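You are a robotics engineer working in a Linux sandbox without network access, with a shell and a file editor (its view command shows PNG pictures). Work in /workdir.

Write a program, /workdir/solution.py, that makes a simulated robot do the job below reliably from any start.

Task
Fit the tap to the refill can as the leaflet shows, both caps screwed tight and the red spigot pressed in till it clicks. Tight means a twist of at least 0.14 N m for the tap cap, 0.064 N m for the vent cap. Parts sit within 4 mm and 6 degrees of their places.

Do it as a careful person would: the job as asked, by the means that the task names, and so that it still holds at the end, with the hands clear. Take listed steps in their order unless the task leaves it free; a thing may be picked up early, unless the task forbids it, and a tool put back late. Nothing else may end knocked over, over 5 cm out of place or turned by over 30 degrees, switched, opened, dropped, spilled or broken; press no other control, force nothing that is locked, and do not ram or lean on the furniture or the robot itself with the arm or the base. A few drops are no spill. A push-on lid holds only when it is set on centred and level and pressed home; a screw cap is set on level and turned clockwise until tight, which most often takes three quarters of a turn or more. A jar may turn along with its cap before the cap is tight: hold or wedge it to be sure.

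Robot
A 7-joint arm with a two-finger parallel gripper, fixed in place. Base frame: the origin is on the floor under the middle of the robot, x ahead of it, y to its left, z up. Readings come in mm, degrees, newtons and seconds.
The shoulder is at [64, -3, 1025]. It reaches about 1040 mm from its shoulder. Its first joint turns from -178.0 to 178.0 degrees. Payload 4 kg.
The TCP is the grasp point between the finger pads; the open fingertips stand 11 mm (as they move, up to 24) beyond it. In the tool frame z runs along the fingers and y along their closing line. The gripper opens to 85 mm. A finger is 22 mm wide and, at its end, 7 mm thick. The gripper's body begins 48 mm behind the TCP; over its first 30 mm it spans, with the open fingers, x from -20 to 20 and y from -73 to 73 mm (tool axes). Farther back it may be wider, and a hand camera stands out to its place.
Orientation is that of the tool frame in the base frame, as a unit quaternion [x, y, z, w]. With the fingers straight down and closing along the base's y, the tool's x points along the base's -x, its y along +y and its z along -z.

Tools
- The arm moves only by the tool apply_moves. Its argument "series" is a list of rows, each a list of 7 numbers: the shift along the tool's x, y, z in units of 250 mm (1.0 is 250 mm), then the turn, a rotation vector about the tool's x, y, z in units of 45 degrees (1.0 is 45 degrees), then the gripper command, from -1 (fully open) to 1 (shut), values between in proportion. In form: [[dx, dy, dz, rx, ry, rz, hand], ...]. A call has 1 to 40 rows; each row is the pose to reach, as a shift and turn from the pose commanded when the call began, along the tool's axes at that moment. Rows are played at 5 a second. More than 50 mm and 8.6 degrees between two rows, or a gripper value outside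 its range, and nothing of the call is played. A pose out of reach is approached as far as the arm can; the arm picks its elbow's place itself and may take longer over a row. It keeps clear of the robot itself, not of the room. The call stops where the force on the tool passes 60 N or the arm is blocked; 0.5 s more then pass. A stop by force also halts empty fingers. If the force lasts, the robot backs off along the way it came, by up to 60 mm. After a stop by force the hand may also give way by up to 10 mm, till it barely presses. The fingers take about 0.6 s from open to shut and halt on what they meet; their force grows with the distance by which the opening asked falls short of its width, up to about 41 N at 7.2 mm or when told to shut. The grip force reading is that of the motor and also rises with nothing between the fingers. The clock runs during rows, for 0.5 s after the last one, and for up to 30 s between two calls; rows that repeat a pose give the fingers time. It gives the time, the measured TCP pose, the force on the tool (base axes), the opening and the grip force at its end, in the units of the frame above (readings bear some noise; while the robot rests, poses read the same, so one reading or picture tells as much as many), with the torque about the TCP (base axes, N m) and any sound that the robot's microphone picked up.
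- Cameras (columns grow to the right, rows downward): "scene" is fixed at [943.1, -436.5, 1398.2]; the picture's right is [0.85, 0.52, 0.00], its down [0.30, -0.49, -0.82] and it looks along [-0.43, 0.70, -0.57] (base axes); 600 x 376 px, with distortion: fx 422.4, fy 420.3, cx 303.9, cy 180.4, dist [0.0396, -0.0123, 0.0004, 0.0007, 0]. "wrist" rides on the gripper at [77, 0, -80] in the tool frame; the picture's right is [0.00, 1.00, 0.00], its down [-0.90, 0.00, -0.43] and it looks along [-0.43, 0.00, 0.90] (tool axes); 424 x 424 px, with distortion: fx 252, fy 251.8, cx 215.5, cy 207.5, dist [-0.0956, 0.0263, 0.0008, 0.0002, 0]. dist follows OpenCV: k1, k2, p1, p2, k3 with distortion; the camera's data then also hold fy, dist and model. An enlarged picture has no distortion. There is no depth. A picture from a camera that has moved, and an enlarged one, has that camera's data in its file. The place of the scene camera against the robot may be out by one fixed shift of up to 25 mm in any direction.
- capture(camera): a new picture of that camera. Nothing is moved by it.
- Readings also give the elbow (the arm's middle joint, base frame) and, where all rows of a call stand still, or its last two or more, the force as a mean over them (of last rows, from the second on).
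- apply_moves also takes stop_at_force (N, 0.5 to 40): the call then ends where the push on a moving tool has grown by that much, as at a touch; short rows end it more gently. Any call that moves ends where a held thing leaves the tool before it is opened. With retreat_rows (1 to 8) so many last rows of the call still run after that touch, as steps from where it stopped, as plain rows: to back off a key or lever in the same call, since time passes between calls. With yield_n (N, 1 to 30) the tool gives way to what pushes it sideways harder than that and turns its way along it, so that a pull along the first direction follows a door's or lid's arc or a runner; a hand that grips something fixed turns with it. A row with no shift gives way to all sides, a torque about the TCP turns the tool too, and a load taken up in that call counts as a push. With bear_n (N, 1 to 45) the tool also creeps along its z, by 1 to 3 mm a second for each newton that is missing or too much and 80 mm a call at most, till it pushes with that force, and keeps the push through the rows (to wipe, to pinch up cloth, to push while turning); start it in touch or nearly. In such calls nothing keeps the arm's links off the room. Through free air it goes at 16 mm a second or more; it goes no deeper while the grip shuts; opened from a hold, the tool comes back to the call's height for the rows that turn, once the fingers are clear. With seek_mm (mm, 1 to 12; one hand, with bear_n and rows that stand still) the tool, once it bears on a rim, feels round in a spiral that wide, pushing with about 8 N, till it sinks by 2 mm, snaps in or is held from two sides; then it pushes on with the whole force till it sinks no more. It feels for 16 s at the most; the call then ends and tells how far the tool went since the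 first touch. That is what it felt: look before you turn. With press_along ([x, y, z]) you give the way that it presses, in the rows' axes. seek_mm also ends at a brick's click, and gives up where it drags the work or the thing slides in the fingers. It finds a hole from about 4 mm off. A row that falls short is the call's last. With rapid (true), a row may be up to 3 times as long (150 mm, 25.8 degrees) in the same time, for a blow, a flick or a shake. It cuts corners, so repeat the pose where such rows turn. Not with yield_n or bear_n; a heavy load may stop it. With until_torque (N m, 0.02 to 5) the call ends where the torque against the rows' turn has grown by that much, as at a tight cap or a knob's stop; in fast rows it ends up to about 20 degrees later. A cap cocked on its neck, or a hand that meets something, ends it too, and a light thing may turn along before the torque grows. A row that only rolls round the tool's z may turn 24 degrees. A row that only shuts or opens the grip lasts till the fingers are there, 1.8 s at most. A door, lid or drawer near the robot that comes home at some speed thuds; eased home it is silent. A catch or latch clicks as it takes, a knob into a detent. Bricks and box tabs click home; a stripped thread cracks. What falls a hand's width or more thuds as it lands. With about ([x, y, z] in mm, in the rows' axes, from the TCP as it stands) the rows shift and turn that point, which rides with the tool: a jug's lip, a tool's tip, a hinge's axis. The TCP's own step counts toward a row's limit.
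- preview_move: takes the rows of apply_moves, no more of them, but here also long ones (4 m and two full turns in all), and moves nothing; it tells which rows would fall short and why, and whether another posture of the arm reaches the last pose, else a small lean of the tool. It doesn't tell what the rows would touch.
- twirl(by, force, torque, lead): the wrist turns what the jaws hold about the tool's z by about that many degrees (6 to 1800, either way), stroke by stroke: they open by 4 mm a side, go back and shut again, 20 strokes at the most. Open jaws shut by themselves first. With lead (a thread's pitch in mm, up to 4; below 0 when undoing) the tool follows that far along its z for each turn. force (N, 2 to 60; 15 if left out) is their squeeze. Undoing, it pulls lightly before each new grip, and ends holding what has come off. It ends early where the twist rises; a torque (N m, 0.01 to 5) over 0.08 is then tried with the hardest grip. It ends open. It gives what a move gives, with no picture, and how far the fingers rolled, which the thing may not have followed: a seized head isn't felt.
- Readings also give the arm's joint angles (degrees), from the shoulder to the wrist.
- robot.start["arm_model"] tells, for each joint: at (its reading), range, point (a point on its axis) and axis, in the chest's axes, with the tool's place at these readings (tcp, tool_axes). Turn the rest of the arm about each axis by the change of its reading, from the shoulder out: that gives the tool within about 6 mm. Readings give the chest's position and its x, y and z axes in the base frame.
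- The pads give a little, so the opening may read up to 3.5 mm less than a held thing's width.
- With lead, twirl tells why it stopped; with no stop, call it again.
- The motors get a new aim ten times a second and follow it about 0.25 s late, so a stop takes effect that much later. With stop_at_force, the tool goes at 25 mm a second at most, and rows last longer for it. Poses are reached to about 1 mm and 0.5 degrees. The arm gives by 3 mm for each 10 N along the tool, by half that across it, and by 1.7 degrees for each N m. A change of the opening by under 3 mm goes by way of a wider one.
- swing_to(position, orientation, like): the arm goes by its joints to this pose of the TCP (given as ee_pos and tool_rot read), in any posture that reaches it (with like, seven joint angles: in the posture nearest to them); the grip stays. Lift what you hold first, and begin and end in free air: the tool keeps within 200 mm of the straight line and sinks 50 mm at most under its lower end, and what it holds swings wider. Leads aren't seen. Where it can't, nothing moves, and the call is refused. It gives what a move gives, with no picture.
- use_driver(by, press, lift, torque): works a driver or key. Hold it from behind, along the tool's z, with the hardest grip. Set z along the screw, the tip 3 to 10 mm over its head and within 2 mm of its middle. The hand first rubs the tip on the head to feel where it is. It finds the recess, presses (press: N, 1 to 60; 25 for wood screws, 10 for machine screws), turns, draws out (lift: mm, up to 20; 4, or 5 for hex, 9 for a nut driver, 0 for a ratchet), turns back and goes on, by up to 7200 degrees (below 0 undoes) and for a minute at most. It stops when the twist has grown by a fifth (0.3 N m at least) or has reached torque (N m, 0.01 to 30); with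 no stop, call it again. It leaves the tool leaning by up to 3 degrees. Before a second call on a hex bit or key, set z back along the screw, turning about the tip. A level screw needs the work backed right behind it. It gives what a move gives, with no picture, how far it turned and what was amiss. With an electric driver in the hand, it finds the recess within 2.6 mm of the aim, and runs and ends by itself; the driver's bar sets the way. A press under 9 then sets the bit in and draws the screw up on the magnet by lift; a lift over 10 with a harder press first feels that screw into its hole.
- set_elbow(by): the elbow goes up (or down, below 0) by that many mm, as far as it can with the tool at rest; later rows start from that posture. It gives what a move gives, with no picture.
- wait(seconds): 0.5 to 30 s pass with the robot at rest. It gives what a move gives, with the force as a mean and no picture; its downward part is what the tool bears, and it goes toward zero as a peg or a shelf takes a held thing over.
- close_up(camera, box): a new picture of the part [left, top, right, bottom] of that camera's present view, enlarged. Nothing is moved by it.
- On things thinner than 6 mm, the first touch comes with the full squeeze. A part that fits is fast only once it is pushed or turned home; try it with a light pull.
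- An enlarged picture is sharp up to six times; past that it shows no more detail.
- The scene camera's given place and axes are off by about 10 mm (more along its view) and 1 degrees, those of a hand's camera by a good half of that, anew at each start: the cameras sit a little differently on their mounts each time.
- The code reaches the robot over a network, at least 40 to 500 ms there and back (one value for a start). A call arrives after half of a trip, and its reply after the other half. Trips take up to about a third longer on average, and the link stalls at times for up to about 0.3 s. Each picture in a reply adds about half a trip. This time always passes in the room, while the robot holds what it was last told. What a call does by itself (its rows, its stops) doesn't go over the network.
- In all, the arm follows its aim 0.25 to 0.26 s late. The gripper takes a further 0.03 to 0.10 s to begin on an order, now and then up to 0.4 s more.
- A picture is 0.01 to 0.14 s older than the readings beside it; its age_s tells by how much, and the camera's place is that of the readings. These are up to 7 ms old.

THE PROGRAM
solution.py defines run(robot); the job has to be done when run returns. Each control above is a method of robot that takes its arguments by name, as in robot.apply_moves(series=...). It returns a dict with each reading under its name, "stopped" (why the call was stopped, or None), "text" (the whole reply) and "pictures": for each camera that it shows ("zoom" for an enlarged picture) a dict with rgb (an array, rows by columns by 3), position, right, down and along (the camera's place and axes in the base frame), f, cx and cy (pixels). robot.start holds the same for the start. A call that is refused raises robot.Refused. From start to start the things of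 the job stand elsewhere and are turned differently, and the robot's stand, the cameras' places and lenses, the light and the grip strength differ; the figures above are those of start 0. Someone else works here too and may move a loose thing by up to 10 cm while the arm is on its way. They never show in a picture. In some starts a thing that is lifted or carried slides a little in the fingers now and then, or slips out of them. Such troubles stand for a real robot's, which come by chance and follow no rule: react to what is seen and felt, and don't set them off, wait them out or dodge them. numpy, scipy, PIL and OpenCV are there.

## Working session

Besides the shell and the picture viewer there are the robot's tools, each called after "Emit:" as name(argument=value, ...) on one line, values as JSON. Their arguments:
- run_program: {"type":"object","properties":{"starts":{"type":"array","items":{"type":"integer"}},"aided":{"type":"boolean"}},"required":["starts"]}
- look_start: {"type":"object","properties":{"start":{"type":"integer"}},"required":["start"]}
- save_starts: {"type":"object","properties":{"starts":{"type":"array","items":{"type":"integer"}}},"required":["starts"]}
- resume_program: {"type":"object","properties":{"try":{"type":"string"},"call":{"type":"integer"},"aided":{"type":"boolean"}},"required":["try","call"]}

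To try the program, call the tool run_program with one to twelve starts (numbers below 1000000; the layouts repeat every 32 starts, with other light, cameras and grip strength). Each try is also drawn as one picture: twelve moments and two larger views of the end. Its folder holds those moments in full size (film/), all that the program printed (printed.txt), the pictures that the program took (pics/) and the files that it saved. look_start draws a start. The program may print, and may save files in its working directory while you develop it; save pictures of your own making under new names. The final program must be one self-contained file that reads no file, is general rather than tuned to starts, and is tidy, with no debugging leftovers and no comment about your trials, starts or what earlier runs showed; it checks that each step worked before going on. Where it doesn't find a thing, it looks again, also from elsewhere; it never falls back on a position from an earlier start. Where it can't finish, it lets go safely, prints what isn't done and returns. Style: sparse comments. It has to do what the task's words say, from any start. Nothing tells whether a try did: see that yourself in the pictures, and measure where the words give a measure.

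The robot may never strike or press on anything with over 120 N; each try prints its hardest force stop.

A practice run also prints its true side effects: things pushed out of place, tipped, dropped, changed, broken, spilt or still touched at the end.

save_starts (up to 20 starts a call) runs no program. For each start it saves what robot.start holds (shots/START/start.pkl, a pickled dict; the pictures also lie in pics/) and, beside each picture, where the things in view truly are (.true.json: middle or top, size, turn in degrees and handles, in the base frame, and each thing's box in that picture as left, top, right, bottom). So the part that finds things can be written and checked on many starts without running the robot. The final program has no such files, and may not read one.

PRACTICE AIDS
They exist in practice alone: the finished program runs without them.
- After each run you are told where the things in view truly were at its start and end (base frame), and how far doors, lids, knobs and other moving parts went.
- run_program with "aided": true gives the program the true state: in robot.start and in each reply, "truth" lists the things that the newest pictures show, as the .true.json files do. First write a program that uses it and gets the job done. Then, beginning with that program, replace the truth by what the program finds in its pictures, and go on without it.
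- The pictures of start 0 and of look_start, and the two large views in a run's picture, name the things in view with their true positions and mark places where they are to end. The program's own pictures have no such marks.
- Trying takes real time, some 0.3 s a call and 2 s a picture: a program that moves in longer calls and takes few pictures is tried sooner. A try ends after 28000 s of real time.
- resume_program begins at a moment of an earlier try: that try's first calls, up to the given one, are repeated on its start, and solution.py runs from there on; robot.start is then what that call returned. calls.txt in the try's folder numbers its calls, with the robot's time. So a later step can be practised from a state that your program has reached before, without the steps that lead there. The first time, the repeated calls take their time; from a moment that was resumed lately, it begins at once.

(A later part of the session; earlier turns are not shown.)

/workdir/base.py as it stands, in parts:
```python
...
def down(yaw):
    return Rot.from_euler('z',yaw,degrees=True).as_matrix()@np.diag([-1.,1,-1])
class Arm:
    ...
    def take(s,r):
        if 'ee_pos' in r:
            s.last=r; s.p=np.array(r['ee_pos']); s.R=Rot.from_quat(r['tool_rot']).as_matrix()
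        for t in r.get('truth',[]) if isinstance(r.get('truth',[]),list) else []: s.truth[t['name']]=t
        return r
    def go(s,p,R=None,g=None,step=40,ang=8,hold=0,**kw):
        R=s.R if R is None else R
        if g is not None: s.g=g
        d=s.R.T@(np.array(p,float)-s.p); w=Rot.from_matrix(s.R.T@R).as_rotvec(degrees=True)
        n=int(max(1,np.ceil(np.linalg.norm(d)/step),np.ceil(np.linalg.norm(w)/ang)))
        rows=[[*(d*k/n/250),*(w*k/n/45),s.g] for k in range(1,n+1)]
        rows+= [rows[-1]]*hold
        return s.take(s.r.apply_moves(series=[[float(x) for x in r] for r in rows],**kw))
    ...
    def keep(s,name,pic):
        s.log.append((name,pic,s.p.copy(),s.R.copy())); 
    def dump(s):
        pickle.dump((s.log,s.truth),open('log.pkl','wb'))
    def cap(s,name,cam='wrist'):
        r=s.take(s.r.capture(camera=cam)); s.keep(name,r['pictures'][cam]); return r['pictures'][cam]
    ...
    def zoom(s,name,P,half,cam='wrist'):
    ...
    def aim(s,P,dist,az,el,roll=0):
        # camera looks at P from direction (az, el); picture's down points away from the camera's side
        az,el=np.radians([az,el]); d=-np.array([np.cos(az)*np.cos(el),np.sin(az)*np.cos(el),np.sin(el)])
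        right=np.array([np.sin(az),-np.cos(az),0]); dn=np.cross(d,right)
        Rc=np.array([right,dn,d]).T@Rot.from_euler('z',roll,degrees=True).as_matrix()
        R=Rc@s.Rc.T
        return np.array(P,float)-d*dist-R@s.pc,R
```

```bash
cd /workdir
cat >> base.py <<'E'

S0=np.array([60.,0,1025]); L1,L2,L3=420.8,314.4,309.5
def unit(v): v=np.asarray(v,float); return v/np.linalg.norm(v)
def frame6(p,z):
    w=p-L3*z-S0; D=np.linalg.norm(w); az=np.arctan2(w[1],w[0]); pit=np.arcsin(w[2]/D)
    Dc=min(D,L1+L2-.1)
    fp=pit-np.arccos((L2**2+Dc**2-L1**2)/(2*L2*Dc)); up=pit+np.arccos((L1**2+Dc**2-L2**2)/(2*L1*Dc))
    f=np.array([np.cos(az)*np.cos(fp),np.sin(az)*np.cos(fp),np.sin(fp)])
    return D,az,up,fp,f,unit(np.cross(f,z))
def posture(p,R):
    z=R[:,2]; D,az,up,fp,f,n6=frame6(p,z); n4=np.array([-np.sin(az),np.cos(az),0])
    q5=np.arctan2(np.cross(n4,n6)@-f,n4@n6); y=-R[:,1]; q7=np.arctan2(np.cross(n6,y)@-z,n6@y)
    return np.degrees([az,np.pi/2-up,0,up-fp,q5,np.arccos(f@z),q7]),D
def rolled(p,z,q7):
    n6=frame6(p,z)[5]; y=-Rot.from_rotvec(-z*np.radians(q7)).apply(n6)
    return np.array([np.cross(y,z),y,z]).T
def swing(s,p,R):
    q,D=posture(np.array(p,float),R)
    return s.take(s.r.swing_to(position=[float(v) for v in p],orientation=[float(v) for v in Rot.from_matrix(R).as_quat()],like=[float(v) for v in q]))
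Arm.swing=swing
def aim2(s,P,dist,az,el,want=None):
    best=None
    for roll in range(0,360,15):
        p,R=s.aim(P,dist,az,el,roll); q,D=posture(p,R)
        if D<715 and q[5]<112 and abs(q[6])<165 and q[3]<135 and abs(q[4])<120:
            c=R[2,2]*100+ (0 if want is None else abs(q[6]-want))
            if best is None or c<best[0]: best=(c,p,R)
    return best and best[1:]
Arm.aim2=aim2
def show(s,tag=''):
    r=s.last
    print(tag,'t',r['time'],'p',s.p,'F',r['ft_force'],'T',r['ft_torque'],'w',r['gripper_width'],r['gripper_force'],'q',r['joint angles'],'stop',r['stopped'],{k:v for k,v in r.items() if k not in('time','ee_pos','tool_rot','ft_force','ft_torque','gripper_width','gripper_force','joint angles','stopped','text','pictures','elbow','chest position','chest axes','truth','arm_model',"joints allow a turn about the tool's z of")})
Arm.show=show
E
cat > e2.py <<'E'
def run(robot):
    a=Arm(robot)
    a.go(a.p+[0,0,100])
    C=np.array([500,230,760.])
    k=0
    for az,el,dist,want in [(205,80,520,0),(205,60,330,-120),(140,60,500,90),(270,55,400,-90),(290,75,330,60),(205,50,500,140),(120,80,380,-30)]:
        v=a.aim2(C,dist,az,el,want)
        if not v: print('no',az,el); continue
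        a.swing(*v); print(k,np.round(posture(*v)[0]),a.last['joint angles'],a.p-v[0])
        r=a.take(robot.close_up(camera='wrist',box=[0,0,424,424])); a.keep(f'v{k}',r['pictures']['zoom']); k+=1
    T=a.truth
    sc=robot.start['pictures']['scene']
    p=np.array([500,100,1020.]); d=unit(p-sc['position']); y0=np.degrees(np.arctan2(d[1],d[0]))
    for j,(dy,g) in enumerate([(0,-1),(90,-1),(90,0),(90,1),(180,0)]):
        a.swing(p,down(y0+dy)); a.go(p,g=g,hold=5); a.show('g'); a.zoom(f'grip{j}',p+[0,0,90],130,'scene')
        if dy==90: a.cap(f'fing{j}')
    a.go(p,g=-1,hold=3)
    for n in ('strainer cup','sealing ring','tap cap','tap spigot','vent cap'):
        P=np.array(T[n]['centre'])
        for az,el,dist in [(205,89,260),(225,22,240),(270,35,240),(190,45,240)]:
            v=a.aim2(P,dist,az,el)
            if not v: print('no',n,az,el); continue
            a.swing(*v); a.zoom(n+str(el),P,45)
        a.go(a.p+[0,0,100])
    a.go(a.p+[0,0,100])
    c=T['refill can'];u=np.array([np.cos(np.radians(c['yaw'])),np.sin(np.radians(c['yaw'])),0])
    P=np.array(c['centre'])
    for az,el,dist in [(205,89,330),(c['yaw']+270,25,340),(c['yaw']+180,45,330),(c['yaw']+235,40,330)]:
        v=a.aim2(P+[0,0,30],dist,az,el)
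        if not v: print('no can',az,el); continue
        a.swing(*v); a.zoom('can'+str(el),P,150); a.zoom('neck'+str(el),P-70*u+[0,0,78],45); a.zoom('vent'+str(el),P+45*u+[0,0,76],40)
    a.dump()
E
cat base.py e2.py > solution.py
cat > lm.py <<'E'
import pickle,sys,re
from PIL import Image,ImageDraw
log=pickle.load(open(sys.argv[1],'rb'))[0]
nc=int(sys.argv[3]) if len(sys.argv)>3 else 4
sel=[(i,l) for i,l in enumerate(log) if re.search(sys.argv[2],l[0])]
W=max(l[1]['rgb'].shape[1] for i,l in sel);H=max(l[1]['rgb'].shape[0] for i,l in sel)
M=Image.new('RGB',(W*nc,H*((len(sel)+nc-1)//nc)))
for j,(i,l) in enumerate(sel):
    im=Image.fromarray(l[1]['rgb']);ImageDraw.Draw(im).text((3,3),f'{i} {l[0]}',fill=(255,0,255));M.paste(im,((j%nc)*W,(j//nc)*H))
M.save('/workdir/v/m.png')
E
```

```text
(no output)
```

Emit:
run_program(starts=[9], aided=true)

```text
start 9: the program ran to its end; ended at 237 s after 88 calls; force stops 0; side effects: none; picture: runs/005_start9/film.png
truly, at the start (base frame, mm): refill can middle [392.0, 498.0, 823.0], turned -32.0 degrees; strainer cup middle [712.0, 146.0, 761.0], turned 73.0 degrees; sealing ring middle [532.0, 238.0, 764.0], turned -45.0 degrees; tap cap middle [529.0, 389.0, 765.0], turned -64.0 degrees; tap spigot middle [636.0, 334.0, 771.0], turned 4.0 degrees; vent cap middle [493.0, 186.0, 748.0], turned -129.0 degrees
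truly, at the end (base frame, mm): refill can middle [392.0, 498.0, 823.0], turned -32.0 degrees; strainer cup middle [712.0, 146.0, 761.0], turned 73.0 degrees; sealing ring middle [532.0, 238.0, 764.0], turned -45.0 degrees; tap cap middle [529.0, 389.0, 765.0], turned -64.0 degrees; tap spigot middle [636.0, 334.0, 771.0], turned 4.0 degrees; vent cap middle [493.0, 186.0, 748.0], turned -129.0 degrees; soap bar middle [-4.0, 675.0, 751.0], turned -41.0 degrees
0 [ 31. -14.   0. 107.   5.  52.  -8.] [30.0, -14.2, -0.8, 107.4, 4.2, 51.6, -7.4] [ 0.17 -0.2  -0.03]
no 205 60
1 [50. 20.  0. 69.  5. 91. 90.] [47.8, 19.9, -3.8, 68.6, 5.9, 91.3, 88.6] [-0.14  0.33  0.48]
2 [  5.  20.   0.  88. -10.  72. -92.] [5.4, 19.6, 0.9, 87.8, -10.5, 72.0, -91.3] [-0.3   0.37  0.02]
3 [  2.  14.   0. 115. -43.  41.  61.] [0.7, 13.8, -1.5, 115.0, -43.1, 40.6, 60.3] [ 0.12 -0.19  0.12]
no 205 50
4 [ 43.   7.   0. 108.  21.  43. -24.] [44.9, 7.1, 2.4, 108.6, 20.6, 42.7, -22.8] [-0.25  0.05 -0.52]
g t 42.8 p [ 500.4   99.5 1020.1] F [0.0, -0.4, 0.6] T [0.02, 0.01, -0.02] w 85.4 0.2 q [13.2, 20.7, 0.9, 85.7, -0.3, 73.4, -78.4] stop None {'mean force': [0.11, 0.12, -0.01], 'stops so far': 1}
g t 50.0 p [ 499.5   99.6 1020.7] F [-0.1, -0.6, 0.3] T [0.04, 0.0, 0.01] w 85.4 0.0 q [12.1, 20.7, -0.8, 85.5, 0.4, 73.7, 10.7] stop None {'mean force': [0.14, -0.11, 0.17], 'stops so far': 1}
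g t 53.3 p [ 500.    99.8 1020.8] F [-0.2, 0.6, -0.5] T [-0.01, -0.02, 0.01] w 42.7 0.1 q [12.1, 20.8, -0.8, 85.4, 0.4, 73.8, 10.7] stop None {'mean force': [-0.05, 0.0, 0.16], 'stops so far': 1}
g t 56.6 p [ 499.9   99.7 1019.8] F [0.1, 1.0, 0.1] T [-0.03, -0.01, -0.03] w 0.1 26.6 q [12.1, 20.9, -0.8, 85.5, 0.4, 73.6, 10.7] stop None {'mean force': [-0.17, -0.12, 0.03], 'stops so far': 1}
g t 64.4 p [ 500.5   99.6 1019.9] F [0.2, -0.8, 0.0] T [0.01, 0.01, 0.02] w 42.9 0.1 q [11.7, 21.0, -1.2, 85.4, 0.4, 73.8, 100.9] stop None {'mean force': [-0.11, 0.01, 0.01], 'stops so far': 1}
solution.py:61: RuntimeWarning: invalid value encountered in arccos
  fp=pit-np.arccos((L2**2+Dc**2-L1**2)/(2*L2*Dc)); up=pit+np.arccos((L1**2+Dc**2-L2**2)/(2*L1*Dc))
no can 238.0 25
```

```bash
cd /workdir; head -20 runs/005_start9/calls.txt | cut -c1-250; python3 lm.py runs/005_start9/log.pkl 'grip|fing' 3
```

```text
1 1.4 s apply_moves
2 7.7 s swing_to
3 7.8 s close_up
4 13.5 s swing_to
5 13.6 s close_up
6 23.6 s swing_to
7 23.6 s close_up
8 32.1 s swing_to
9 32.2 s close_up
10 37.3 s swing_to
11 37.4 s close_up
12 41.0 s swing_to
13 42.8 s apply_moves
14 42.9 s close_up
15 48.2 s swing_to
16 50.0 s apply_moves
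17 50.1 s close_up
18 50.3 s capture
19 51.1 s swing_to
20 53.3 s apply_moves
```

View /workdir/v/m.png

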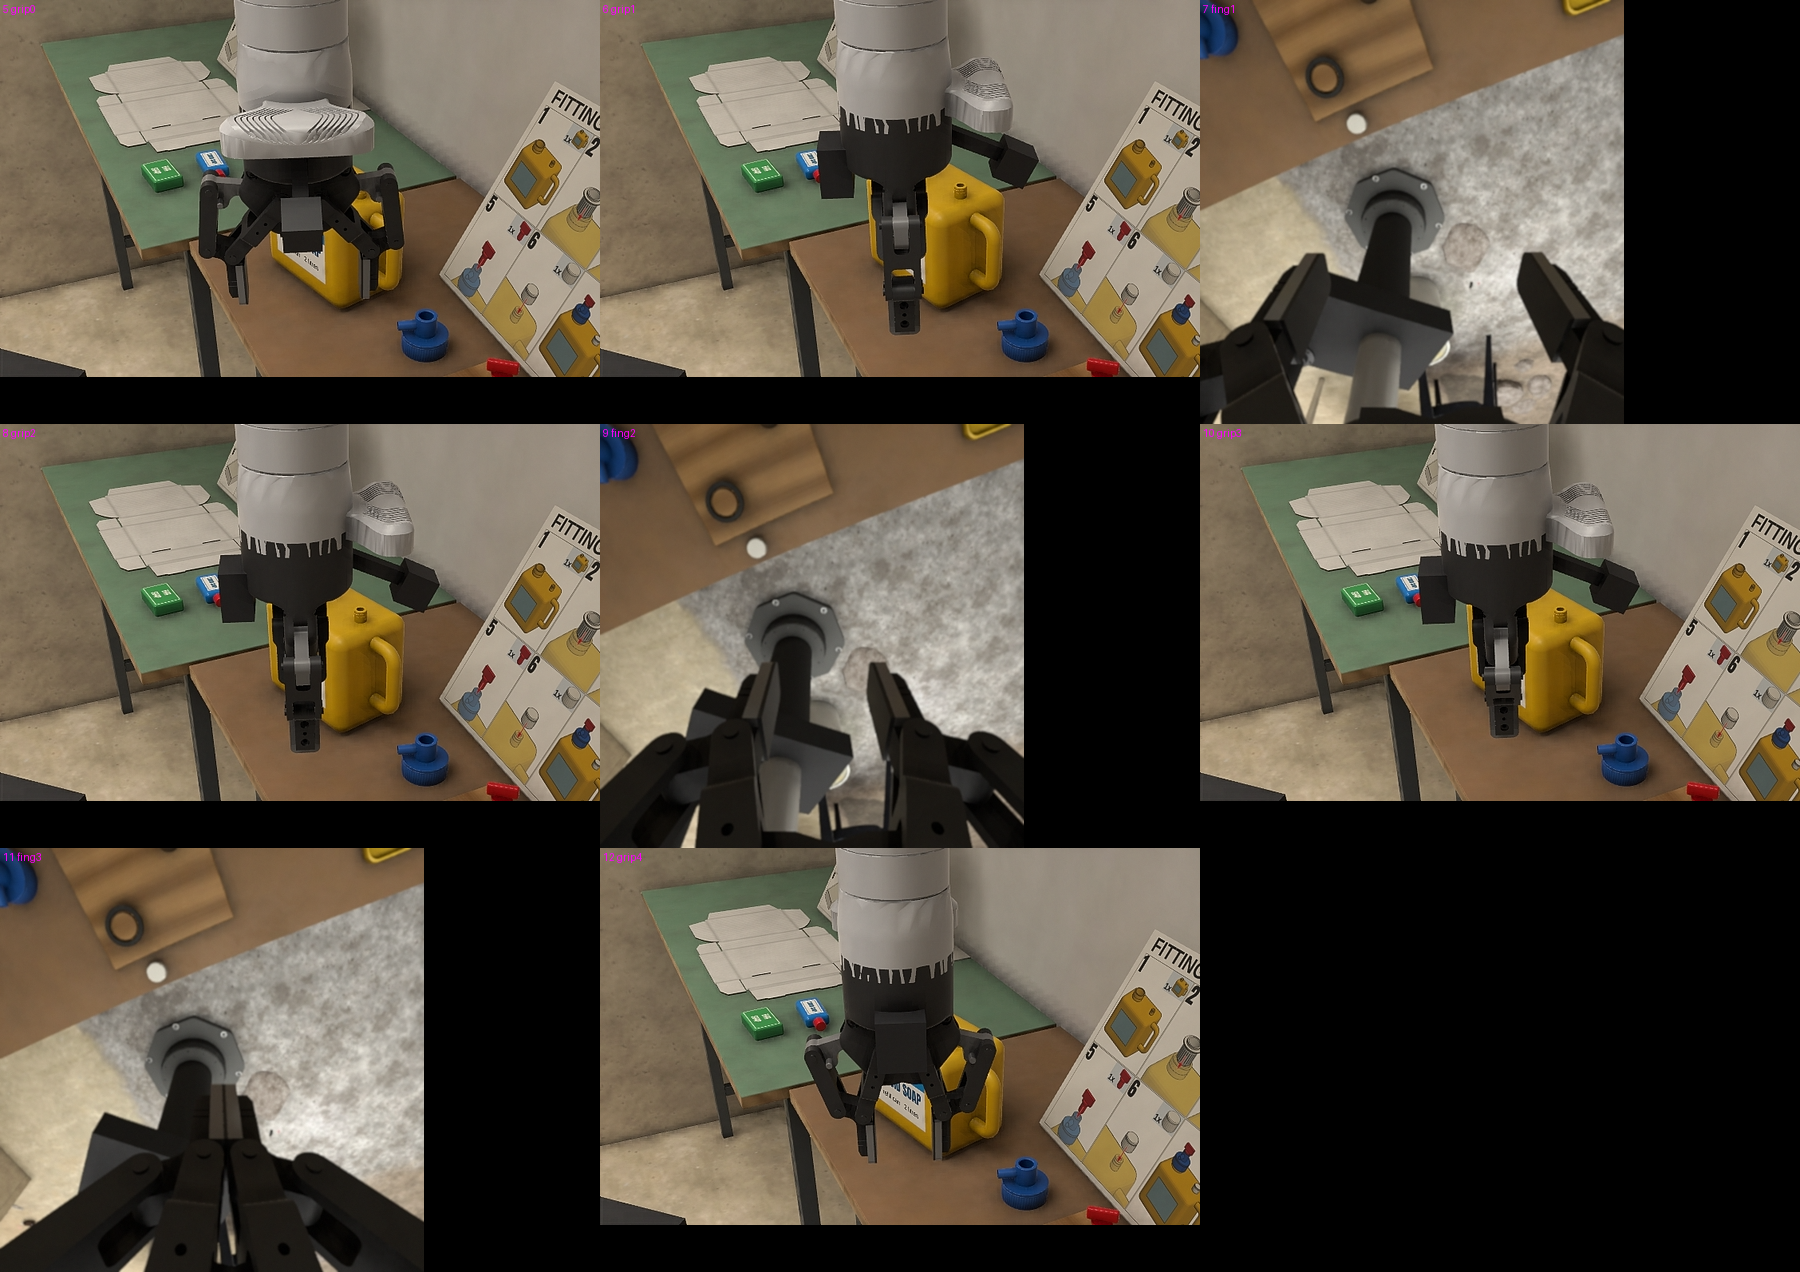

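```bash
cd /workdir; python3 lm.py runs/005_start9/log.pkl 'strainer|seal|tap|vent cap' 4; cp v/m.png v/m1.png; python3 lm.py runs/005_start9/log.pkl '^v\d|can|neck|vent\d' 5
```

```text
(no output)
```

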